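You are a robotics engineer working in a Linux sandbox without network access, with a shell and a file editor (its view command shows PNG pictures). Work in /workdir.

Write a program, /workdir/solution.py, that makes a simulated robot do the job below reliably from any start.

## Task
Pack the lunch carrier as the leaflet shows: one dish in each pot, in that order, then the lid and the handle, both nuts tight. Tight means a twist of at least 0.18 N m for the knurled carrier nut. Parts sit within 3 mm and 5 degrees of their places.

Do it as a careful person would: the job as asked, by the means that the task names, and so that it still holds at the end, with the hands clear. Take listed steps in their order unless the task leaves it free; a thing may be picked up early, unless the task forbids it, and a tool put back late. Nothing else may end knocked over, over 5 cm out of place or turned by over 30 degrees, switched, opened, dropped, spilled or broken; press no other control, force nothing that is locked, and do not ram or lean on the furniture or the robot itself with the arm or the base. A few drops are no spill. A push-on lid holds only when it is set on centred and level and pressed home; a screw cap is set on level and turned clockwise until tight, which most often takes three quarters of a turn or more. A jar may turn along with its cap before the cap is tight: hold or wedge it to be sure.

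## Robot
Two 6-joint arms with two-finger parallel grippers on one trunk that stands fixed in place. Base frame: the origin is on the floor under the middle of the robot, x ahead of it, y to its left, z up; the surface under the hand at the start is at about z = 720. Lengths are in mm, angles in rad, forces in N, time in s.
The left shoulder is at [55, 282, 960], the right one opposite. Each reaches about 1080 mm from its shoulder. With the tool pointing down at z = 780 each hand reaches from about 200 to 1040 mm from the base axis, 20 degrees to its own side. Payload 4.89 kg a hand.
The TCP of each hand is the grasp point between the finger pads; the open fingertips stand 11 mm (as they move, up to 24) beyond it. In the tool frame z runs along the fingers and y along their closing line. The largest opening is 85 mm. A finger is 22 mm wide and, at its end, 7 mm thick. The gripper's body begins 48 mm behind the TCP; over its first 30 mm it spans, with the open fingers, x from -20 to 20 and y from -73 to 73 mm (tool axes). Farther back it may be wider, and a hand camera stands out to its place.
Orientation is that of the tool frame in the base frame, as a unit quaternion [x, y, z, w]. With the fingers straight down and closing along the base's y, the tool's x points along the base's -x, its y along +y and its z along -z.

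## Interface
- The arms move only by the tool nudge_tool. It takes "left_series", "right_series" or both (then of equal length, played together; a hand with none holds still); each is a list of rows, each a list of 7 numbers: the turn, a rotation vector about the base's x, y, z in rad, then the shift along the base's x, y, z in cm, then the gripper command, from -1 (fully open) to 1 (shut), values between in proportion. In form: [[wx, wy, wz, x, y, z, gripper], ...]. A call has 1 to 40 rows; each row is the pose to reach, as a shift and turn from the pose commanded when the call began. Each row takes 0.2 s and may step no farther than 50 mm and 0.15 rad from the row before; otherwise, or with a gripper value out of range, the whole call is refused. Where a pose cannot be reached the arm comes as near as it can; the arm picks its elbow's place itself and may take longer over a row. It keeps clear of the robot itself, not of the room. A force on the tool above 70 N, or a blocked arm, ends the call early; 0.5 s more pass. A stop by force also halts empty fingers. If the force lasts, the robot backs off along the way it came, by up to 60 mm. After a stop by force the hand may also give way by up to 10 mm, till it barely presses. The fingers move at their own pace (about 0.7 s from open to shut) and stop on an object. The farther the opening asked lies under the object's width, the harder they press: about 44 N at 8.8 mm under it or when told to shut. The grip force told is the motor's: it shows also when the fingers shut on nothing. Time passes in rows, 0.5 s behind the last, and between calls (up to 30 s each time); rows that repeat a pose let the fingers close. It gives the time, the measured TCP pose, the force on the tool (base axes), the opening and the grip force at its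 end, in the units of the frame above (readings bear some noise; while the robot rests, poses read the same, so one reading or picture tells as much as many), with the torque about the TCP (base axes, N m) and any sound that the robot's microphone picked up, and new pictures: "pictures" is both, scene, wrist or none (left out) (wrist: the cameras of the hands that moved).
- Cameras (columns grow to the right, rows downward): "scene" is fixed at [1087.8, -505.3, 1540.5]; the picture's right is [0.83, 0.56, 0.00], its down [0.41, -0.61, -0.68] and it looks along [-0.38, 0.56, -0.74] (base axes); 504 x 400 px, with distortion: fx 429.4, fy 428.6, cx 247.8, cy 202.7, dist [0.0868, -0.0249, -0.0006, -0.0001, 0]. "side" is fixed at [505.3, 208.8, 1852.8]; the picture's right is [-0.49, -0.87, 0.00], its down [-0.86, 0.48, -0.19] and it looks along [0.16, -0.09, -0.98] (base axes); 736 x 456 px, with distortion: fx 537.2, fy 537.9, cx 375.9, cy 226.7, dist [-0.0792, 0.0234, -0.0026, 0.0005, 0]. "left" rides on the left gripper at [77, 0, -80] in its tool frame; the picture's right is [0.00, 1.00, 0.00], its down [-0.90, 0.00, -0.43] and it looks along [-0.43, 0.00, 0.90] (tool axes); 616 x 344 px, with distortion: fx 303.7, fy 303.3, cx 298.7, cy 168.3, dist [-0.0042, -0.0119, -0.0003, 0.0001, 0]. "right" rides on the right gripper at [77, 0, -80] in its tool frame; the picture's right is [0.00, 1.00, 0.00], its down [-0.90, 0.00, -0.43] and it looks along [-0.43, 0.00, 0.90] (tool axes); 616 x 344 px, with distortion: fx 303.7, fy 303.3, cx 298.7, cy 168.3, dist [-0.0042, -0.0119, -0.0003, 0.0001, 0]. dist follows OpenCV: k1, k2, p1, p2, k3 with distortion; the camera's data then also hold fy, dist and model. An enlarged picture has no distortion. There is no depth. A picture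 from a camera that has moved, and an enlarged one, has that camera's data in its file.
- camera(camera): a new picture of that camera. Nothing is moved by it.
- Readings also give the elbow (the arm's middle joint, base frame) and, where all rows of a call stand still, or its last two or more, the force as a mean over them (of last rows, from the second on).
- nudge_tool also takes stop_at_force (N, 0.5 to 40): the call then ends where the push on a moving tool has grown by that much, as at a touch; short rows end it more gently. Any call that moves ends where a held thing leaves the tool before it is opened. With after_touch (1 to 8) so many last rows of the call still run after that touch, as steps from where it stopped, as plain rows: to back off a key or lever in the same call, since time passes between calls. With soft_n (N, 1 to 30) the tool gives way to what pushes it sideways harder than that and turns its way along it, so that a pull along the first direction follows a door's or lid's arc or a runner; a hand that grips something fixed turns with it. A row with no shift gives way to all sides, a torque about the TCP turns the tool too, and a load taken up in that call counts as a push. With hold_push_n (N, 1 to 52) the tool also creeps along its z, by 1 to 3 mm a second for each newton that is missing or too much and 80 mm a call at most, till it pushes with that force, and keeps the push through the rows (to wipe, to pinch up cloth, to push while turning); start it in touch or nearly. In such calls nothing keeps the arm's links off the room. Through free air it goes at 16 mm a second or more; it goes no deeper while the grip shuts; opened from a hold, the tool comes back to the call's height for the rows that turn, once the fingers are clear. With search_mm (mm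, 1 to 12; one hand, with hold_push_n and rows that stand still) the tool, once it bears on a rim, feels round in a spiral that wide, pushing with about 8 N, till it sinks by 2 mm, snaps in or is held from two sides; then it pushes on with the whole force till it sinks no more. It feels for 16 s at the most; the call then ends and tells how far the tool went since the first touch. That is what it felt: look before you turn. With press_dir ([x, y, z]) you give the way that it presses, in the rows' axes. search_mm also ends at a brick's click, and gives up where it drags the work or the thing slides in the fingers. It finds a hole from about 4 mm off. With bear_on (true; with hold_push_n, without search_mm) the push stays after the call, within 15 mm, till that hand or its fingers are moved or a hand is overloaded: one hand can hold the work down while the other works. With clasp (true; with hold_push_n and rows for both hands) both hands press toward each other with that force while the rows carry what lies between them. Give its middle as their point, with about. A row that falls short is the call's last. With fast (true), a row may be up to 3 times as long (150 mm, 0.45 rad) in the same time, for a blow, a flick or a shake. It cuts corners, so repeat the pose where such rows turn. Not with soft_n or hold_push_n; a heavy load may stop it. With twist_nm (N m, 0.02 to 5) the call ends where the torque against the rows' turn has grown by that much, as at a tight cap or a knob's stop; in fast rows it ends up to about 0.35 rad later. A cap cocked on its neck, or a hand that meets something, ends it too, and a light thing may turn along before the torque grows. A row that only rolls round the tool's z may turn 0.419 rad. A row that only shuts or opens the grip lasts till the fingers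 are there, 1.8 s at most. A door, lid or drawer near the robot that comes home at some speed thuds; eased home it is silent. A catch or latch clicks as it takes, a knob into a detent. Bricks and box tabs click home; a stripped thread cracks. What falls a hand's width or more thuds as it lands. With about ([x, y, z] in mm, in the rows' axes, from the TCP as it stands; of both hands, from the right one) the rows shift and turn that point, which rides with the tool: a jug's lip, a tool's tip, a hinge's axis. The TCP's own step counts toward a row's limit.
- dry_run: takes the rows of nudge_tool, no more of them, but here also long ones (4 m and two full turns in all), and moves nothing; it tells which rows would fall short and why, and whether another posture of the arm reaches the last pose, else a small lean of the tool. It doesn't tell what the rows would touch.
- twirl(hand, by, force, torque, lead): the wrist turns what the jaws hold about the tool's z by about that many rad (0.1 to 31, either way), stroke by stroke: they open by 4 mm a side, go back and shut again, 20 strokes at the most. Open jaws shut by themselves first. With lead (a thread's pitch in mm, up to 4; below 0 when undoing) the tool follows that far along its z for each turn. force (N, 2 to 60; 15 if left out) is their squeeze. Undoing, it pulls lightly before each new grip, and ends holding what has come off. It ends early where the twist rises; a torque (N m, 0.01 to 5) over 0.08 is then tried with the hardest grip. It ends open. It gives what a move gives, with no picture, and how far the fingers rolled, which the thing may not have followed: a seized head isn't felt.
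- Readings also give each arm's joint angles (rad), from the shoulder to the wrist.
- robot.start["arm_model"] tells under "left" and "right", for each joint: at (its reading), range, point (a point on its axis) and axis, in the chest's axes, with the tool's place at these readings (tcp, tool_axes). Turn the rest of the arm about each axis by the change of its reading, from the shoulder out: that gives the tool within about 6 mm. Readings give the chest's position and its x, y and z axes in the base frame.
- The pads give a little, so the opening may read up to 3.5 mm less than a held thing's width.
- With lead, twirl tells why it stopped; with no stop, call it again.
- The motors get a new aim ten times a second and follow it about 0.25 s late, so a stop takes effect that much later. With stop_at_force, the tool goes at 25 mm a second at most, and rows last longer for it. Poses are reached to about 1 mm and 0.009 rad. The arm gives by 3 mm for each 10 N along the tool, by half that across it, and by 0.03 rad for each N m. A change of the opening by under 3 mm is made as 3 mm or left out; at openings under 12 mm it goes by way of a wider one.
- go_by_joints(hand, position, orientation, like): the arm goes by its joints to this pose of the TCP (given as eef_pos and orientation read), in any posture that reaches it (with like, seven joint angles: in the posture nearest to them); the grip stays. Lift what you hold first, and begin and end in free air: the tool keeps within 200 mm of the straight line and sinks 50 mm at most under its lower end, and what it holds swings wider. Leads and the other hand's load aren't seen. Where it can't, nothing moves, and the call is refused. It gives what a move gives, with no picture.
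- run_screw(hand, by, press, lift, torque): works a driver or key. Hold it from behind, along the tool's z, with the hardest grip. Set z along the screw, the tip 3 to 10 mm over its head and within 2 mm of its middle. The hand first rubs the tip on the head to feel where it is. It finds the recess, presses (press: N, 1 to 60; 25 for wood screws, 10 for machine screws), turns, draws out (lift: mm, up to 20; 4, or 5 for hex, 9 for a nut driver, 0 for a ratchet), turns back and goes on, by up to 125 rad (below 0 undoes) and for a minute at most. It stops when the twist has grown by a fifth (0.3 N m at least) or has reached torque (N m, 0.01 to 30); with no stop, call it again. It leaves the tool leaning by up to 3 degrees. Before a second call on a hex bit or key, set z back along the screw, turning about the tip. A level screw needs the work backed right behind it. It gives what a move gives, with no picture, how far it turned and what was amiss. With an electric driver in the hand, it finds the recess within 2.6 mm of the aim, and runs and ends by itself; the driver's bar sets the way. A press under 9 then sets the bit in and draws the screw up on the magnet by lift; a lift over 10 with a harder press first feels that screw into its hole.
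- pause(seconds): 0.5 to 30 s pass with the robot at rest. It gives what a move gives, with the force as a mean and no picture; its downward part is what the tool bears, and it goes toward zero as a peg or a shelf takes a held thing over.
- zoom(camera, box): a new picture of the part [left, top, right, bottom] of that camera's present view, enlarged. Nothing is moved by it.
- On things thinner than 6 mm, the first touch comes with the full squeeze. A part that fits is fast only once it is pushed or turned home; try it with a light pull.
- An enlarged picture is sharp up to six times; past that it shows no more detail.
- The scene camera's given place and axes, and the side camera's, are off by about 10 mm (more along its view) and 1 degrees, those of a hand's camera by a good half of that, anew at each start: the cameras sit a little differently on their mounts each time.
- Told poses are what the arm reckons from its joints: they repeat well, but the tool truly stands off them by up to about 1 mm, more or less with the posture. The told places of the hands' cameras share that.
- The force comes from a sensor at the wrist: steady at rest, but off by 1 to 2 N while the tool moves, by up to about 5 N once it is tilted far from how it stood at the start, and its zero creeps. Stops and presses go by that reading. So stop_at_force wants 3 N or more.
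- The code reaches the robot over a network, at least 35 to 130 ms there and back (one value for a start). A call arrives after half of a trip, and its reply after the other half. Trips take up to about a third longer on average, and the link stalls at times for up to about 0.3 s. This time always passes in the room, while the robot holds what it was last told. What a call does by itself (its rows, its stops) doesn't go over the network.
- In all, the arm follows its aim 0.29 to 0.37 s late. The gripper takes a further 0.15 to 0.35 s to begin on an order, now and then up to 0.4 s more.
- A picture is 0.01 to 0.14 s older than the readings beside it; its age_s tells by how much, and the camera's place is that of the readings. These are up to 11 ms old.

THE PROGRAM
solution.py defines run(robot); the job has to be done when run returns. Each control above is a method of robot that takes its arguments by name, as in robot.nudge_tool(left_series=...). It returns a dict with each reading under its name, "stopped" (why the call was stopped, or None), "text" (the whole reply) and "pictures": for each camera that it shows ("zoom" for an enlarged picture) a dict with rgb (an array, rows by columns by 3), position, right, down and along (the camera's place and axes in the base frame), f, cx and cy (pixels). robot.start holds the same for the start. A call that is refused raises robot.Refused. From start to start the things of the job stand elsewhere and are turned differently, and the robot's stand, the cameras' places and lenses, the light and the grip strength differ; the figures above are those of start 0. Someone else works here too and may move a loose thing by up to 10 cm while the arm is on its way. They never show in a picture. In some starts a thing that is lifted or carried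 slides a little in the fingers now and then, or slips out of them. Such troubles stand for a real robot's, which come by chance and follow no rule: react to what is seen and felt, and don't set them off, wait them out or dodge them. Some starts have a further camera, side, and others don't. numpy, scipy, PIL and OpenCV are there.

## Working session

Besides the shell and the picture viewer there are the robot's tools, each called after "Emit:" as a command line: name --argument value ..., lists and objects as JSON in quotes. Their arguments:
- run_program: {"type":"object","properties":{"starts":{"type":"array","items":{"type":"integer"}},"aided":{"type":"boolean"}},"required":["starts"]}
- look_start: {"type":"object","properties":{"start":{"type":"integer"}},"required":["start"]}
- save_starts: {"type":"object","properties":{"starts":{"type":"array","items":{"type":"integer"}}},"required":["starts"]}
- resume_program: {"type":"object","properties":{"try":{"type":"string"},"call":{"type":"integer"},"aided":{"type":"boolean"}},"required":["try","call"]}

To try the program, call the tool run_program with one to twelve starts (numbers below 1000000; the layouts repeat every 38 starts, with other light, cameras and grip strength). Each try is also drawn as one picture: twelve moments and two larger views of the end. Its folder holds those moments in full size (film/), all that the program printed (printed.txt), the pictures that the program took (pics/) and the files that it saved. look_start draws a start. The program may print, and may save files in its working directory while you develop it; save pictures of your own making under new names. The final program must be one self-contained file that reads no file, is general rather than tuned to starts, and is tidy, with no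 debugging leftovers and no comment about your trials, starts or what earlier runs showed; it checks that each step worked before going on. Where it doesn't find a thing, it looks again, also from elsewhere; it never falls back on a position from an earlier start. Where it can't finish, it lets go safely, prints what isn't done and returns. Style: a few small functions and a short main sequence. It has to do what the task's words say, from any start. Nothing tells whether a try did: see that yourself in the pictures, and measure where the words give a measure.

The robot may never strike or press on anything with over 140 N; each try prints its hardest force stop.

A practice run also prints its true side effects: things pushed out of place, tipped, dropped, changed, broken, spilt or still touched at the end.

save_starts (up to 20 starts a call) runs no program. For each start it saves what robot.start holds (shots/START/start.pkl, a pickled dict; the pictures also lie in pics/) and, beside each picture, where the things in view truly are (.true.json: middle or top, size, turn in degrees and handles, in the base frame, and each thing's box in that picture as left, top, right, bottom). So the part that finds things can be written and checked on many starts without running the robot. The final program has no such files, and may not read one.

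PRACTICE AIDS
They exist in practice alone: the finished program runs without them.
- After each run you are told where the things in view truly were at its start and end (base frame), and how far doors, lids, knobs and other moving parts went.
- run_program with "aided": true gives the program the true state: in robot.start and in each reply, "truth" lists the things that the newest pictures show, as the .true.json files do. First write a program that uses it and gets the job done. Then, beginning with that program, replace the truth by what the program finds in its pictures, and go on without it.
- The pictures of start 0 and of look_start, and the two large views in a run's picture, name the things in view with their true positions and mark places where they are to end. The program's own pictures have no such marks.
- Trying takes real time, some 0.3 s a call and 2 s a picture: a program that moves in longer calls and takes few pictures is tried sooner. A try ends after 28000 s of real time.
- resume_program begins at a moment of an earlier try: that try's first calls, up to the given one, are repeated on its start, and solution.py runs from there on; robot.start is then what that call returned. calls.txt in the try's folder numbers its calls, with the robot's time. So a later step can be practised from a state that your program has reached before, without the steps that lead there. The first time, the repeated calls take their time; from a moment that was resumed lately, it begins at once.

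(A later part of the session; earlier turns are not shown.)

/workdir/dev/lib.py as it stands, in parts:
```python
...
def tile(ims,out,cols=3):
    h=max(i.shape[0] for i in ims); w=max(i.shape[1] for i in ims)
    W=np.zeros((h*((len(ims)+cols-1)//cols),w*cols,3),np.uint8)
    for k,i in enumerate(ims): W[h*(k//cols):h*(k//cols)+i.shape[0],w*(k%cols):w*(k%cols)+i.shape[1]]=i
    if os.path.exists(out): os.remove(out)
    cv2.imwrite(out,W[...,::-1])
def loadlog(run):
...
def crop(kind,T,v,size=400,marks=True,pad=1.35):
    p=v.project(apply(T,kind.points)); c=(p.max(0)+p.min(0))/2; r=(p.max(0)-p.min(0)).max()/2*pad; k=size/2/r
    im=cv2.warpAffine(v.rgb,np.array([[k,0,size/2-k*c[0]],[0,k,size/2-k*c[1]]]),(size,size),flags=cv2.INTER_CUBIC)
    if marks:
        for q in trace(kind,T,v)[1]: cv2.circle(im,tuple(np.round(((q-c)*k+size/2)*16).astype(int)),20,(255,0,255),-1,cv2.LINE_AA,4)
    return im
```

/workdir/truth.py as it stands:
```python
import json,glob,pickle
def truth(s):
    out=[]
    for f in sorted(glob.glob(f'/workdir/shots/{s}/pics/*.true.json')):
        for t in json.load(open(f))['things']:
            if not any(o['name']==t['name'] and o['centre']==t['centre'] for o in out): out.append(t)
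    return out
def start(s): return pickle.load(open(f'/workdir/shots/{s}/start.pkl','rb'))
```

```bash
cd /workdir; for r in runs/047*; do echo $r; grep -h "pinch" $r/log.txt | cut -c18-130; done
```

```text
runs/047_start276
   pinch corn cake opening 49.8 width 49.7 forces [3.14] short -0.9 calls 10
   pinch pork patty opening 60.0 width 59.8 forces [0.02] short 2.8 calls 11
   pinch pork patty opening 51.2 width 51.4 forces [1.66] short -0.5 calls 10
    pinch sauce tub opening 47.0 width 47.9 forces [3.86] short -0.7 calls 8
    pinch flan opening 48.0 width 47.9 forces [2.52] short -0.3 calls 10
runs/047_start278
   pinch corn cake opening 49.8 width 50.6 forces [2.3] short 0.3 calls 10
   pinch pork patty opening 60.0 width 59.2 forces [1.2] short -9.7 calls 12
   pinch pork patty opening 60.0 width 60.2 forces [0.04] short 2.6 calls 11
    pinch pork patty opening 60.0 width 60.2 forces [0.06] short 13.7 calls 11
    pinch pork patty opening 50.4 width 50.9 forces [1.7] short 3.4 calls 10
    pinch sauce tub opening 55.0 width 54.4 forces [1.22] short -11.5 calls 10
    pinch sauce tub opening 47.0 width 48.0 forces [3.84] short -0.5 calls 8
    pinch flan opening 48.0 width 47.7 forces [2.46] short -0.8 calls 10
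runs/047_start279
   pinch corn cake opening 62.0 width 61.6 forces [0.18] short 0.1 calls 11
   pinch corn cake opening 62.0 width 61.9 forces [0.3] short 0.0 calls 11
   pinch corn cake opening 62.0 width 61.6 forces [0.14] short 4.2 calls 11
    pinch corn cake opening 62.0 width 61.6 forces [0.56] short -8.0 calls 12
    pinch corn cake opening 62.0 width 61.2 forces [0.92] short -7.4 calls 12
    pinch corn cake opening 62.0 width 61.6 forces [0.68] short -11.3 calls 12
runs/047_start280
   pinch corn cake opening 49.8 width 49.1 forces [2.12] short 0.0 calls 10
   pinch pork patty opening 51.2 width 51.5 forces [1.88] short -0.5 calls 10
   pinch sauce tub opening 47.0 width 47.6 forces [3.72] short 0.2 calls 8
    pinch flan opening 48.0 width 47.2 forces [1.94] short -0.4 calls 10
runs/047_start288
   pinch corn cake opening 49.8 width 49.2 forces [2.56] short -0.2 calls 10
   pinch pork patty opening 60.0 width 60.0 forces [0.02] short 4.4 calls 11
   pinch pork patty opening 51.2 width 51.6 forces [1.4] short -0.1 calls 10
    pinch sauce tub opening 47.0 width 47.2 forces [3.82] short -0.3 calls 8
    pinch flan opening 48.0 width 48.0 forces [2.12] short -0.2 calls 10
runs/047_start289
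   pinch corn cake opening 49.8 width 50.0 forces [1.62] short -0.1 calls 10
    pinch pork patty opening 51.2 width 51.6 forces [1.94] short -0.3 calls 10
    pinch sauce tub opening 47.0 width 48.0 forces [4.2] short 0.2 calls 8
    pinch flan opening 60.0 width 60.0 forces [0.8] short -11.5 calls 12
    pinch flan opening 48.0 width 45.6 forces [2.66] short -0.8 calls 10
runs/047_start290
   pinch corn cake opening 49.8 width 48.2 forces [2.42] short -0.7 calls 10
   pinch pork patty opening 60.0 width 60.1 forces [0.04] short 9.6 calls 11
   pinch pork patty opening 60.0 width 59.0 forces [1.02] short -10.6 calls 12
   pinch pork patty opening 60.0 width 59.8 forces [1.08] short -8.0 calls 12
    pinch pork patty opening 50.4 width 50.4 forces [1.76] short 1.4 calls 10
    pinch sauce tub opening 47.0 width 47.9 forces [4.1] short -0.5 calls 8
    pinch flan opening 48.0 width 46.8 forces [2.56] short -0.6 calls 10
runs/047_start292
   pinch corn cake opening 49.8 width 50.4 forces [2.08] short -0.5 calls 10
   pinch pork patty opening 60.0 width 59.2 forces [0.1] short 0.4 calls 12
    pinch pork patty opening 51.2 width 51.2 forces [1.68] short 1.6 calls 10
    pinch sauce tub opening 47.0 width 48.0 forces [2.54] short 0.4 calls 8
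    pinch flan opening 60.0 width 60.0 forces [1.26] short -2.6 calls 12
    pinch flan opening 48.0 width 48.0 forces [1.72] short -0.1 calls 10
runs/047_start293
   pinch corn cake opening 49.8 width 48.5 forces [2.86] short -0.5 calls 10
   pinch pork patty opening 60.0 width 60.0 forces [0.06] short 4.5 calls 11
   pinch pork patty opening 60.0 width 60.0 forces [0.02] short 4.0 calls 11
   pinch pork patty opening 50.8 width 50.4 forces [1.4] short 6.4 calls 10
    pinch sauce tub opening 47.0 width 48.0 forces [4.5] short 0.1 calls 8
    pinch sauce tub opening 47.0 width 47.5 forces [5.16] short -0.0 calls 8
    pinch flan opening 48.0 width 48.0 forces [1.68] short 0.0 calls 10
runs/047_start294
   pinch corn cake opening 49.8 width 49.1 forces [1.94] short 0.5 calls 10
   pinch pork patty opening 51.2 width 51.5 forces [1.64] short -0.0 calls 10
   pinch sauce tub opening 47.0 width 48.0 forces [4.46] short -0.6 calls 8
    pinch flan opening 48.0 width 48.0 forces [1.7] short -0.2 calls 10
runs/047_start295
   pinch corn cake opening 49.8 width 50.0 forces [2.02] short 0.0 calls 10
   pinch pork patty opening 60.0 width 60.0 forces [0.06] short 9.1 calls 11
   pinch pork patty opening 60.0 width 60.0 forces [0.1] short 2.2 calls 11
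    pinch pork patty opening 60.0 width 60.0 forces [0.04] short 11.0 calls 11
    pinch pork patty opening 60.0 width 60.0 forces [0.06] short 11.4 calls 11
    pinch pork patty opening 60.0 width 60.0 forces [0.02] short 7.1 calls 11
    pinch pork patty opening 60.0 width 60.0 forces [0.06] short 8.4 calls 11
    pinch pork patty opening 50.4 width 50.4 forces [1.42] short 4.3 calls 10
    pinch sauce tub opening 47.0 width 48.0 forces [3.84] short -0.1 calls 8
    pinch flan opening 48.0 width 48.4 forces [1.86] short -0.0 calls 10
runs/047_start300
   pinch corn cake opening 49.8 width 50.4 forces [1.82] short -0.8 calls 10
   pinch pork patty opening 60.0 width 59.7 forces [1.12] short -10.3 calls 12
   pinch pork patty opening 60.0 width 60.0 forces [1.1] short -6.9 calls 12
   pinch pork patty opening 60.0 width 59.1 forces [0.04] short 3.6 calls 12
    pinch pork patty opening 60.0 width 59.7 forces [0.98] short -6.1 calls 12
    pinch pork patty opening 60.0 width 60.0 forces [0.66] short -2.3 calls 12
    pinch pork patty opening 50.4 width 50.4 forces [1.08] short 5.2 calls 10
    pinch sauce tub opening 47.0 width 48.0 forces [2.7] short 0.1 calls 8
    pinch flan opening 48.0 width 48.9 forces [1.42] short -0.0 calls 10
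```

```bash
cd /workdir && for s in 278 292; do echo == $s; awk '/PACK pork/{f=1} f{print} /PACK pot/{if(f&&n++>=0)exit}' runs/047_start$s/log.txt | cut -c1-210; done; echo == 279;  awk '/PACK corn/{f=1} f{print}' runs/047_start279/log.txt | grep -v "see pot\|carrier" | cut -c1-210
```

```text
== 278
[ 238   401 p81] PACK pork patty
[ 238   401 p81] PLAN pork patty 1 ('right', array([-0., -0., -0.]), array([-0.  ,  0.  , -0.52])) 1.3s
[ 243   412 p83]  see pot right match 0.87 [793.1 -31.3 768.9] yaw 90.4 tilt 0.0 0.3s
[ 243   412 p83]    carrier 0.87 [793.2 -31.3 729. ] yaw -89.5 tilt 0.0
[ 247   419 p85]  see pork patty right match 0.98 [ 714.3 -434.4  732.7] yaw 2.5 tilt 0.0 0.1s
[ 251   426 p86]  see pork patty right match 0.99 [ 714.3 -434.4  732.6] yaw 1.7 tilt 0.0 0.1s
[ 258   441 p86]    stop right stopped in row 13 (right hand): the force on the tool change [714.2, -434.5, 759.9] [-0.3, -0.3, 0.5] 51.5 []
[ 265   451 p86]    pinch pork patty opening 60.0 width 59.2 forces [1.2] short -9.7 calls 12
[ 265   451 p86] >>> Trying again: the fingers got no hold on the pork patty.
[ 272   461 p88]  see pot right match 0.88 [793.4 -31.3 768. ] yaw 90.4 tilt 0.0 0.3s
[ 272   461 p88]    carrier 0.85 [793.5 -31.3 728.2] yaw -89.7 tilt 0.0
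[ 276   467 p90]  see pork patty right match 0.99 [ 713.4 -433.5  733.4] yaw 1.6 tilt 0.0 0.1s
[ 276   467 p90] PLAN pork patty 1 ('right', array([-0.  ,  0.  ,  1.05]), array([0.  , 0.  , 0.53])) 1.3s
[ 280   474 p92]  see pot right match 0.88 [793.4 -31.7 768.4] yaw 90.4 tilt 0.0 0.2s
[ 280   474 p92]    carrier 0.86 [793.6 -31.6 728.6] yaw -89.6 tilt 0.0
[ 284   481 p94]  see pork patty right match 1.00 [ 713.7 -433.3  732.9] yaw 58.1 tilt 0.0 0.1s
[ 288   487 p95]  see pork patty right match 0.99 [ 713.6 -433.4  732.8] yaw 63.7 tilt 0.0 0.1s
[ 295   502 p95]    stop right stopped in row 13 (right hand): the force on the tool change [713.6, -433.6, 760.6] [-0.1, -0.3, 0.6] 51.5 []
[ 301   511 p95]    pinch pork patty opening 60.0 width 60.2 forces [0.04] short 2.6 calls 11
[ 301   511 p95] >>> Trying again: the fingers got no hold on the pork patty.
[ 308   521 p97]  see pot right match 0.86 [793.5 -31.1 768.3] yaw 90.4 tilt 0.0 0.2s
[ 308   521 p97]    carrier 0.85 [793.6 -31.  728.5] yaw -89.6 tilt 0.0
[ 312   527 p99]  see pork patty right match 0.81 [ 711.8 -432.7  732.7] yaw 26.4 tilt 14.2 0.8s
[ 312   527 p99] PLAN pork patty 1 ('right', array([ 0.12,  0.22, -1.05]), array([-0.  ,  0.  , -0.52])) 1.5s
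[ 316   535 p101]  see pot right match 0.88 [793.6 -31.3 768.2] yaw 90.4 tilt 0.0 0.3s
[ 316   535 p101]    carrier 0.87 [793.8 -31.2 728.4] yaw -89.6 tilt 0.0
[ 320   541 p103]  see pork patty right match 0.81 [ 712.2 -433.   732.2] yaw 155.9 tilt 13.9 0.8s
[ 324   549 p104]  see pork patty right match 0.71 [ 714.5 -434.3  732. ] yaw -71.6 tilt 0.0 0.1s
[ 331   562 p104]    stop right stopped in row 5 (right hand): the force on the tool changed [714.6, -434.1, 770.9] [-0.2, 0.0, 1.5] 49.9 []
[ 337   570 p104]    pinch pork patty opening 60.0 width 60.2 forces [0.06] short 13.7 calls 11
[ 337   570 p104] >>> Trying again: the fingers got no hold on the pork patty.
[ 344   580 p106]  see pot right match 0.85 [793.3 -31.3 769. ] yaw 90.4 tilt 0.0 0.3s
[ 344   580 p106]    carrier 0.85 [793.5 -31.2 729.1] yaw -89.5 tilt 0.0
[ 348   587 p108]  see pork patty right match 0.80 [ 712.5 -432.6  732.1] yaw -101.0 tilt 13.9 0.7s
[ 348   587 p108] PLAN pork patty 1 ('right', array([ 0.12,  0.11, -0.01]), array([-0.07, -0.07, -0.78])) 1.4s
[ 352   594 p110]  see pot right match 0.87 [793.4 -31.3 768.7] yaw 90.4 tilt 0.0 0.2s
[ 352   594 p110]    carrier 0.85 [793.6 -31.3 728.8] yaw -89.5 tilt 0.0
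[ 356   600 p112]  see pork patty right match 0.82 [ 712.1 -432.5  732.6] yaw -45.3 tilt 14.2 0.7s
[ 360   606 p113]  see pork patty right match 0.83 [ 712.1 -432.2  732.6] yaw -28.7 tilt 14.9 0.1s
[ 367   621 p113]    stop right stopped in row 14 (right hand): the force on the tool change [716.8, -437.1, 760.5] [-0.3, 0.0, 1.2] 50.9 []
[ 372   627 p113]    pinch pork patty opening 50.4 width 50.9 forces [1.7] short 3.4 calls 10
[ 377   636 p114]    load ['pork patty 0.99', 'frame 0.86'] w 50.9 2.0 d [0. 0. 0.] [ 0.  0. -0.] frame d [ 0.41 -0.72] | [793.2 -32.1 914. ] yaw -44.6 tilt 0.2 | [794.  -32.  728.8] yaw -89.5 tilt 0.0
[ 381   645 p114]    release pork patty [ 0.03  0.26 46.98] gf 1.5
[ 389   656 p116]  see pot right match 0.88 [793.4 -31.5 768.6] yaw 90.4 tilt 0.0 0.2s
[ 389   656 p116]    carrier 0.87 [793.5 -31.5 728.8] yaw -89.6 tilt 0.0
[ 393   661 p118]  see pork patty right match 0.79 [794.1 -32.1 773.4] yaw 172.6 tilt 18.3 0.8s
[ 393   661 p118] PACK pot
== 292
[ 224   361 p73] PACK pork patty
[ 224   361 p73] PLAN pork patty 1 ('right', array([-0.,  0., -0.]), array([-0. ,  0. , -0.5])) 1.5s
[ 229   371 p75]  see pot right match 0.88 [762.4  24.2 769.9] yaw 91.0 tilt 0.0 0.3s
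[ 229   371 p75]    carrier 0.84 [762.5  24.7 729.9] yaw -88.9 tilt 0.0
[ 233   377 p77]  see pork patty right match 1.00 [ 757.4 -384.8  733.9] yaw 0.8 tilt 0.0 0.1s
[ 237   382 p78]  see pork patty right match 1.00 [ 757.5 -384.9  733.8] yaw 0.1 tilt 0.0 0.1s
[ 245   399 p78]    stop right stopped in row 2 (right hand): the held thing left the tool; [756.6, -384.6, 766.3] [-0.2, 0.1, -0.2] 51.2 []
[ 251   406 p78]    pinch pork patty opening 60.0 width 59.2 forces [0.1] short 0.4 calls 12
[ 251   406 p78] >>> Trying again: the fingers got no hold on the pork patty.
[ 259   419 p80]  see pot left match 0.89 [762.5  24.9 768.9] yaw 91.0 tilt 0.0 0.2s
[ 259   419 p80]    carrier 0.85 [762.6  25.4 729. ] yaw -88.8 tilt 0.0
[ 264   428 p82]  see pork patty right match 0.76 [ 759.1 -384.6  729.1] yaw -4.5 tilt 0.0 0.7s
[ 264   428 p82] PLAN pork patty 1 ('right', array([ 0.  , -0.  ,  1.05]), array([-0.  ,  0.  ,  0.54])) 1.1s
[ 268   435 p84]  see pot right match 0.85 [762.3  24.2 770.3] yaw 91.0 tilt 0.0 0.3s
[ 268   435 p84]    carrier 0.82 [762.4  24.6 730.3] yaw -88.8 tilt 0.0
[ 272   441 p86]  see pork patty right match 0.74 [ 758.9 -384.5  729.2] yaw 52.6 tilt 0.0 0.8s
[ 276   448 p87]  see pork patty right match 0.72 [ 758.1 -386.   732.7] yaw 63.6 tilt 20.9 0.1s
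[ 276   448 p87] >>> Trying again: the pork patty has shifted.
[ 284   460 p89]  see pot left match 0.87 [762.3  24.7 768.9] yaw 91.0 tilt 0.0 0.2s
[ 284   460 p89]    carrier 0.85 [762.4  25.2 728.9] yaw -88.7 tilt 0.0
[ 289   469 p91]  see pork patty right match 0.75 [ 759.  -384.5  729.7] yaw 56.6 tilt 0.0 0.7s
[ 289   469 p91] PLAN pork patty 1 ('right', array([-0.  , -0.  , -0.79]), array([-0.  , -0.  , -0.76])) 1.2s
[ 293   476 p93]  see pot right match 0.85 [762.5  24.2 769.8] yaw 91.0 tilt 0.0 0.3s
[ 293   476 p93]    carrier 0.82 [762.7  24.7 729.8] yaw -88.9 tilt 0.0
[ 297   482 p95]  see pork patty right match 0.71 [ 759.6 -385.9  730.5] yaw -55.8 tilt 17.3 0.8s
[ 297   482 p95] >>> Trying again: the pork patty has shifted.
[ 302   492 p97]  see pot left match 0.87 [762.2  24.9 769.3] yaw 91.0 tilt 0.0 0.2s
[ 302   492 p97]    carrier 0.84 [762.4  25.4 729.3] yaw -88.7 tilt 0.0
[ 307   501 p99]  see pork patty right match 0.73 [ 759.1 -386.8  732.9] yaw -47.5 tilt 27.4 0.9s
[ 307   501 p99] PLAN pork patty 1 ('right', array([-0.44,  0.02, -0.05]), array([ 0.18, -0.1 , -2.07])) 1.5s
[ 311   509 p101]  see pot right match 0.85 [762.6  24.5 769.4] yaw 91.0 tilt 0.0 0.3s
[ 311   509 p101]    carrier 0.83 [762.8  24.9 729.4] yaw -88.9 tilt 0.0
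[ 315   515 p103]  see pork patty right match 0.68 [ 757.1 -386.4  733.9] yaw 82.4 tilt 0.0 0.8s
[ 315   515 p103] >>> Trying again: the pork patty has shifted.
[ 320   523 p105]  see pot left match 0.85 [762.6  24.4 768.5] yaw 91.1 tilt 0.0 0.2s
[ 320   523 p105]    carrier 0.81 [762.7  24.9 728.7] yaw -88.6 tilt 0.0
[ 325   532 p107]  see pork patty right match 0.77 [ 759.  -384.2  729.1] yaw -55.5 tilt 0.0 0.9s
[ 325   532 p107] PLAN pork patty 1 ('right', array([-0.  , -0.  ,  1.05]), array([-0.  , -0.  , -0.76])) 1.3s
[ 329   540 p109]  see pot right match 0.88 [762.2  24.3 769.8] yaw 91.0 tilt 0.0 0.3s
[ 329   540 p109]    carrier 0.84 [762.3  24.7 729.8] yaw -88.9 tilt 0.0
[ 333   546 p111]  see pork patty right match 0.76 [ 759.1 -384.5  728.8] yaw 89.8 tilt 0.0 0.8s
[ 337   552 p112]  see pork patty right match 0.72 [ 758.  -385.6  732.9] yaw 64.2 tilt 19.7 0.1s
[ 337   552 p112] >>> Trying again: the pork patty has shifted.
[ 345   565 p114]  see pot left match 0.88 [762.2  24.7 768.9] yaw 91.1 tilt 0.0 0.2s
[ 345   565 p114]    carrier 0.84 [762.3  25.2 729.2] yaw -88.8 tilt 0.0
[ 350   574 p116]  see pork patty right match 0.75 [ 759.  -384.6  729. ] yaw 62.4 tilt 0.0 0.8s
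[ 350   574 p116] PLAN pork patty 1 ('right', array([-0.  , -0.  , -1.31]), array([-0.  ,  0.  ,  0.55])) 1.3s
[ 354   581 p118]  see pot right match 0.85 [762.4  24.1 769.9] yaw 91.0 tilt 0.0 0.2s
[ 354   581 p118]    carrier 0.83 [762.6  24.6 729.9] yaw -88.9 tilt 0.0
[ 358   587 p120]  see pork patty right match 0.76 [ 759.1 -384.5  728.9] yaw -72.9 tilt 0.0 0.8s
[ 362   594 p121]  see pork patty right match 0.68 [ 757.  -386.8  734.1] yaw -100.5 tilt 0.0 0.1s
[ 369   609 p121]    stop right stopped in row 14 (right hand): the force on the tool change [756.8, -386.4, 760.9] [-0.7, -0.2, 0.2] 51.2 []
[ 374   614 p121]    pinch pork patty opening 51.2 width 51.2 forces [1.68] short 1.6 calls 10
[ 379   623 p122]    load ['pork patty 1.00', 'frame 0.86'] w 51.2 1.4 d [-0.  0.  0.] [-0.  0.  0.] frame d [0.07 0.32] | [763.1  25.1 915.3] yaw 31.2 tilt 0.3 | [762.7  25.  729.9] yaw -88.9 tilt 0.0
[ 383   631 p122]    release pork patty [-0.01 -0.51 46.12] gf 1.9
[ 391   641 p124]  see pot right match 0.84 [762.3  24.2 769.9] yaw 91.0 tilt 0.0 0.2s
[ 391   641 p124]    carrier 0.81 [762.5  24.7 730. ] yaw -88.8 tilt 0.0
[ 395   645 p126]  see pork patty right match 0.81 [763.8  25.2 775.5] yaw -71.0 tilt 35.2 0.8s
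[ 395   645 p126] PACK pot
== 279
[ 145   249 p55] PACK corn cake
[ 145   249 p55] PLAN corn cake 1 ('right', array([0., 0., 0.]), array([-0.  ,  0.  , -0.52])) 1.7s
[ 154   277 p59]  see corn cake right match 0.98 [ 781.7 -450.7  732.9] yaw -1.9 tilt 0.0 0.1s
[ 158   282 p60]  see corn cake right match 0.94 [ 782.  -450.4  732.7] yaw -5.7 tilt 0.0 0.1s
[ 165   294 p60]    stop right stopped in row 5 (right hand): the held thing left the tool; [782.0, -450.4, 757.7] [-0.5, 0.0, -0.2] 50.5 []
[ 171   302 p60]    pinch corn cake opening 62.0 width 61.6 forces [0.18] short 0.1 calls 11
[ 171   302 p60] >>> Trying again: the fingers got no hold on the corn cake.
[ 182   317 p64]  see corn cake right match 0.75 [ 783.3 -451.3  729.7] yaw 178.1 tilt 0.0 0.8s
[ 182   317 p64] PLAN corn cake 1 ('right', array([-0.  ,  0.  ,  1.31]), array([-0.  ,  0.  ,  0.78])) 1.6s
[ 190   343 p68]  see corn cake right match 0.77 [ 783.3 -451.3  729.2] yaw -177.2 tilt 0.0 0.8s
[ 194   350 p69]  see corn cake right match 0.77 [ 781.5 -452.1  732.8] yaw 68.1 tilt 11.5 0.1s
[ 200   362 p69]    stop right stopped in row 5 (right hand): the held thing left the tool; [781.8, -448.1, 757.1] [1.2, -0.7, -1.0] 52.8 []
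[ 201   364 p69]    stop right stopped in row 5 (right hand): the held thing left the tool; [782.1, -448.0, 757.3] [0.7, -0.8, -0.8] 49.8 []
[ 207   371 p69]    pinch corn cake opening 62.0 width 61.9 forces [0.3] short 0.0 calls 11
[ 207   371 p69] >>> Trying again: the fingers got no hold on the corn cake.
[ 218   388 p73]  see corn cake right match 0.78 [ 779.3 -451.   733.3] yaw 82.5 tilt 15.8 0.8s
[ 218   388 p73] PLAN corn cake 1 ('right', array([ 0.  ,  0.28, -0.55]), array([-0.  ,  0.  ,  0.52])) 1.8s
[ 226   401 p77]  see corn cake right match 0.75 [ 781.9 -451.7  729.1] yaw 95.3 tilt 16.0 0.8s
[ 230   408 p78]  see corn cake right match 0.76 [ 781.7 -451.4  728.8] yaw -38.8 tilt 17.9 0.1s
[ 234   415 p78]    stop right stopped in row 2 (right hand): the force on the tool changed [788.1, -456.2, 754.5] [-0.1, 1.8, 1.2] 61.6 []
[ 237   421 p78]    stop right stopped in row 5 (right hand): the held thing left the tool; [788.2, -457.2, 757.0] [-0.9, 0.8, 0.6] 49.0 []
[ 243   429 p78]    pinch corn cake opening 62.0 width 61.6 forces [0.14] short 4.2 calls 11
[ 243   429 p78] >>> Trying again: the fingers got no hold on the corn cake.
[ 254   444 p82]  see corn cake right match 0.72 [ 780.5 -451.6  729.3] yaw -39.3 tilt 16.6 0.8s
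[ 254   444 p82] PLAN corn cake 1 ('right', array([0.23, 0.13, 0.46]), array([ 0.09, -0.05,  1.04])) 1.9s
[ 262   458 p86]  see corn cake right match 0.73 [ 780.3 -451.6  729.6] yaw 68.5 tilt 17.0 0.7s
[ 266   464 p87]  see corn cake right match 0.69 [ 779.9 -451.5  730.3] yaw 14.9 tilt 17.9 0.1s
[ 268   468 p87]    stop right stopped in row 11 (right hand): the force on the tool change [787.3, -456.7, 759.4] [-0.8, 0.9, 0.6] 71.8 []
[ 268   468 p87] >>> Trying again: the fingers met something beside the corn cake.
[ 279   484 p91]  see corn cake right match 0.75 [ 777.7 -451.   734.3] yaw 159.9 tilt 16.9 0.8s
[ 279   484 p91] PLAN corn cake 1 ('right', array([ 0.04,  0.29, -1.86]), array([-0.  ,  0.  ,  0.78])) 1.8s
[ 287   509 p95]  see corn cake right match 0.74 [ 778.4 -451.   732.9] yaw 140.5 tilt 15.5 0.8s
[ 291   518 p96]  see corn cake right match 0.73 [ 779.6 -452.2  730.8] yaw 40.9 tilt 18.6 0.5s
[ 293   522 p96]    stop right stopped in row 11 (right hand): the force on the tool change [787.6, -458.5, 761.4] [-1.1, 1.2, 0.9] 71.4 []
[ 293   522 p96] >>> Trying again: the fingers met something beside the corn cake.
[ 304   539 p100]  see corn cake right match 0.77 [ 778.  -451.2  732.8] yaw -166.8 tilt 14.1 0.8s
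[ 304   539 p100] PLAN corn cake 1 ('right', array([-0.05,  0.24, -0.54]), array([-0.  ,  0.  , -0.53])) 1.8s
[ 312   553 p104]  see corn cake right match 0.73 [ 777.7 -450.7  733.5] yaw 156.5 tilt 15.9 0.9s
[ 316   560 p105]  see corn cake right match 0.71 [ 784.6 -453.4  729.1] yaw -133.9 tilt 33.8 0.8s
[ 316   560 p105] >>> Trying again: the corn cake has shifted.
[ 327   575 p109]  see corn cake right match 0.78 [ 778.3 -451.2  731.7] yaw -172.5 tilt 13.4 0.8s
[ 327   575 p109] PLAN corn cake 1 ('right', array([-0.06,  0.23, -0.02]), array([-0.  ,  0.  , -0.53])) 2.0s
[ 335   589 p113]  see corn cake right match 0.77 [ 777.4 -450.5  734. ] yaw 28.2 tilt 16.0 0.8s
[ 339   594 p114]  see corn cake right match 0.73 [ 778.1 -451.4  731.9] yaw 20.3 tilt 13.4 0.2s
[ 346   608 p114]    stop right stopped in row 5 (right hand): the held thing left the tool; [783.8, -449.3, 759.5] [0.9, -1.4, 1.3] 49.0 []
[ 353   618 p114]    pinch corn cake opening 62.0 width 61.6 forces [0.56] short -8.0 calls 12
[ 353   618 p114] >>> Trying again: the fingers got no hold on the corn cake.
[ 364   633 p118]  see corn cake right match 0.76 [ 778.2 -452.1  732.9] yaw 18.9 tilt 14.3 0.8s
[ 364   633 p118] PLAN corn cake 1 ('right', array([-0.07,  0.34,  0.5 ]), array([-0.07,  0.07,  0.78])) 1.8s
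[ 372   647 p122]  see corn cake right match 0.78 [ 778.4 -451.9  732.5] yaw 3.1 tilt 13.8 0.9s
[ 376   654 p123]  see corn cake right match 0.71 [ 782.6 -454.8  730.5] yaw -125.5 tilt 27.7 0.8s
[ 376   654 p123] >>> Trying again: the corn cake has shifted.
[ 387   670 p127]  see corn cake right match 0.76 [ 778.2 -452.1  732.5] yaw 168.6 tilt 13.7 0.8s
[ 387   670 p127] PLAN corn cake 1 ('right', array([-0.06,  0.23,  1.81]), array([-0. ,  0. , -2.1])) 1.7s
[ 395   683 p131]  see corn cake right match 0.75 [ 780.5 -452.8  728.4] yaw 78.1 tilt 15.2 0.8s
[ 399   692 p132]  see corn cake right match 0.66 [ 778.7 -452.8  731.5] yaw -131.4 tilt 10.8 1.1s
[ 399   692 p132] >>> Trying again: the corn cake has shifted.
[ 410   710 p136]  see corn cake right match 0.73 [ 780.6 -452.9  729. ] yaw 68.5 tilt 16.2 0.8s
[ 410   710 p136] PLAN corn cake 1 ('right', array([ 0.17,  0.23, -0.31]), array([-0.  ,  0.  , -0.79])) 1.5s
[ 418   723 p140]  see corn cake right match 0.76 [ 778.2 -451.9  732.7] yaw -9.4 tilt 14.2 0.9s
[ 422   729 p141]  see corn cake right match 0.74 [ 778.8 -452.   731.5] yaw 6.1 tilt 14.3 0.1s
[ 426   736 p141]    stop right stopped in row 2 (right hand): the force on the tool changed [785.2, -451.4, 757.1] [1.0, 0.3, -0.1] 61.6 []
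[ 436   751 p141]    pinch corn cake opening 62.0 width 61.2 forces [0.92] short -7.4 calls 12
[ 436   751 p141] >>> Trying again: the fingers got no hold on the corn cake.
[ 447   767 p145]  see corn cake right match 0.77 [ 777.8 -450.1  732.9] yaw -2.7 tilt 14.2 0.8s
[ 447   767 p145] PLAN corn cake 1 ('right', array([0.04, 0.17, 0.76]), array([0.09, 0.05, 2.09])) 1.6s
[ 455   780 p149]  see corn cake right match 0.77 [ 777.5 -449.9  733.2] yaw -0.6 tilt 14.8 0.7s
[ 459   786 p150]  see corn cake right match 0.69 [ 778.1 -450.6  731.7] yaw -173.9 tilt 13.2 0.2s
[ 473   808 p150]    pinch corn cake opening 62.0 width 61.6 forces [0.68] short -11.3 calls 12
[ 473   808 p150] >>> Trying again: the fingers got no hold on the corn cake.
[ 484   824 p154]  see corn cake right match 0.76 [ 777.  -449.4  733.1] yaw 76.2 tilt 14.8 0.7s
[ 484   824 p154] PLAN corn cake 1 ('right', array([ 0.1 ,  0.26, -1.61]), array([-0.07,  0.07,  0.78])) 1.5s
[ 492   837 p158]  see corn cake right match 0.77 [ 776.6 -449.1  733.9] yaw 9.4 tilt 15.5 0.8s
[ 496   844 p159]  see corn cake right match 0.71 [ 778.8 -450.1  730.3] yaw 41.1 tilt 18.8 1.0s
[ 496   844 p159] >>> Trying again: the corn cake has shifted.
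[ 496   844 p159] >>> The job is not done: the corn cake could not be put in its place.
[ 500   854 p159] >>> END 854 s
```

```bash
cd /workdir && cat > dev/t75.py <<'EOF'
from lib import *
ims=[]
for run,kind,ns in (('047_start292','pork patty',(233,237,264,276,337)),('047_start278','pork patty',(247,288,312,324,360)),('047_start279','corn cake',(154,158,182,194,459))):
    for e in loadlog(run):
        if e['kind']==kind and e['tag']=='rec' and e['n'] in ns:
            v=e['get']()[-1]; T0=e['T'] if e['n']==ns[0] else T0
            ims.append(crop(e['K'],T0,v,300,pad=1.3))
tile(ims,'o75.png',5)
EOF
PYTHONPATH=dev:$PYTHONPATH python dev/t75.py; cat dev/t41.py | head -50
```

```text
from lib import *
import sys,re
def strainfit(kind,views,T):
    p=np.zeros(6)
    def M(p):
        S=np.eye(4); S[0,0]+=p[2]/54; S[1,1]+=p[3]/54; S[0,1]=S[1,0]=p[4]/54
        return pose((p[0],p[1],p[5]))@T@S
    for reach in (12,9,6,4,3,2):
        data=[]
        for v in views:
            pts,px,nn,w=trace(kind,M(p),v)
            off,st=nearest_edges(kind,v,px,nn,reach)
            data.append((v,pts,px+off[:,None]*nn,nn,np.sqrt(w*np.minimum(st/.08,1))))
        f=lambda q:np.concatenate([w*np.sum((v.project(apply(M(q),pts))-tg)*nn,1) for v,pts,tg,nn,w in data]+[q[5:]*3])
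        p=least_squares(f,p,loss='soft_l1').x
    ev,V=np.linalg.eigh([[p[2],p[4]],[p[4],p[3]]])
    return p,ev,math.degrees(math.atan2(V[1,0],V[0,0]))%180,match(kind,views,M(p),1.5)
if __name__=='__main__':
  for run in sorted(os.listdir('runs')):
    if not re.match(sys.argv[1],run) or not os.path.exists(f'runs/{run}/log.pkl'): continue
    L=loadlog(run); txt=open(f'runs/{run}/log.txt').read()
    pin=[(int(m[1]),m[2]) for m in re.finditer(r'\[ *(\d+).*pinch \d+ (.*)',txt)]
    for K in DISHES:
        es=[e for e in L if e['K'] is K and e['tag']=='rec' and e['t'] and e['t']['tilt']<3 and len(e['views'])==2]
        hp=[e['n'] for e in L if e['K'] is K and e['tag']=='held_pose']
        if not es or not hp: continue
        out=[]; last=None
        first=[e for e in es if e['n']<hp[0]][-1:]
        pins=[p for p in pin if any(0<e['n']-p[0]<45 for e in es)]
        sel=first+[min((e for e in es if e['n']>p[0]),key=lambda e:e['n']) for p in pins]
        for e,p0 in zip(sel,[None]*len(first)+pins):
            c=np.array(e['t']['centre']); T=pose((c[0],c[1],c[2]-e['t']['size'][2]/2))
            p,ev,a,q=strainfit(K,e['get'](),T)
            out.append('%s[%.1f %.1f @%.0f q%.2f sz%s]'%('' if p0 is None else p0[1].replace('opening ','').replace('width ','').replace('force ','').replace('calls ','c')+' ',*ev,a,q,e['t']['size'][:2]))
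        print(run[:3],run[9:],K.name[:4],' '.join(out))
```

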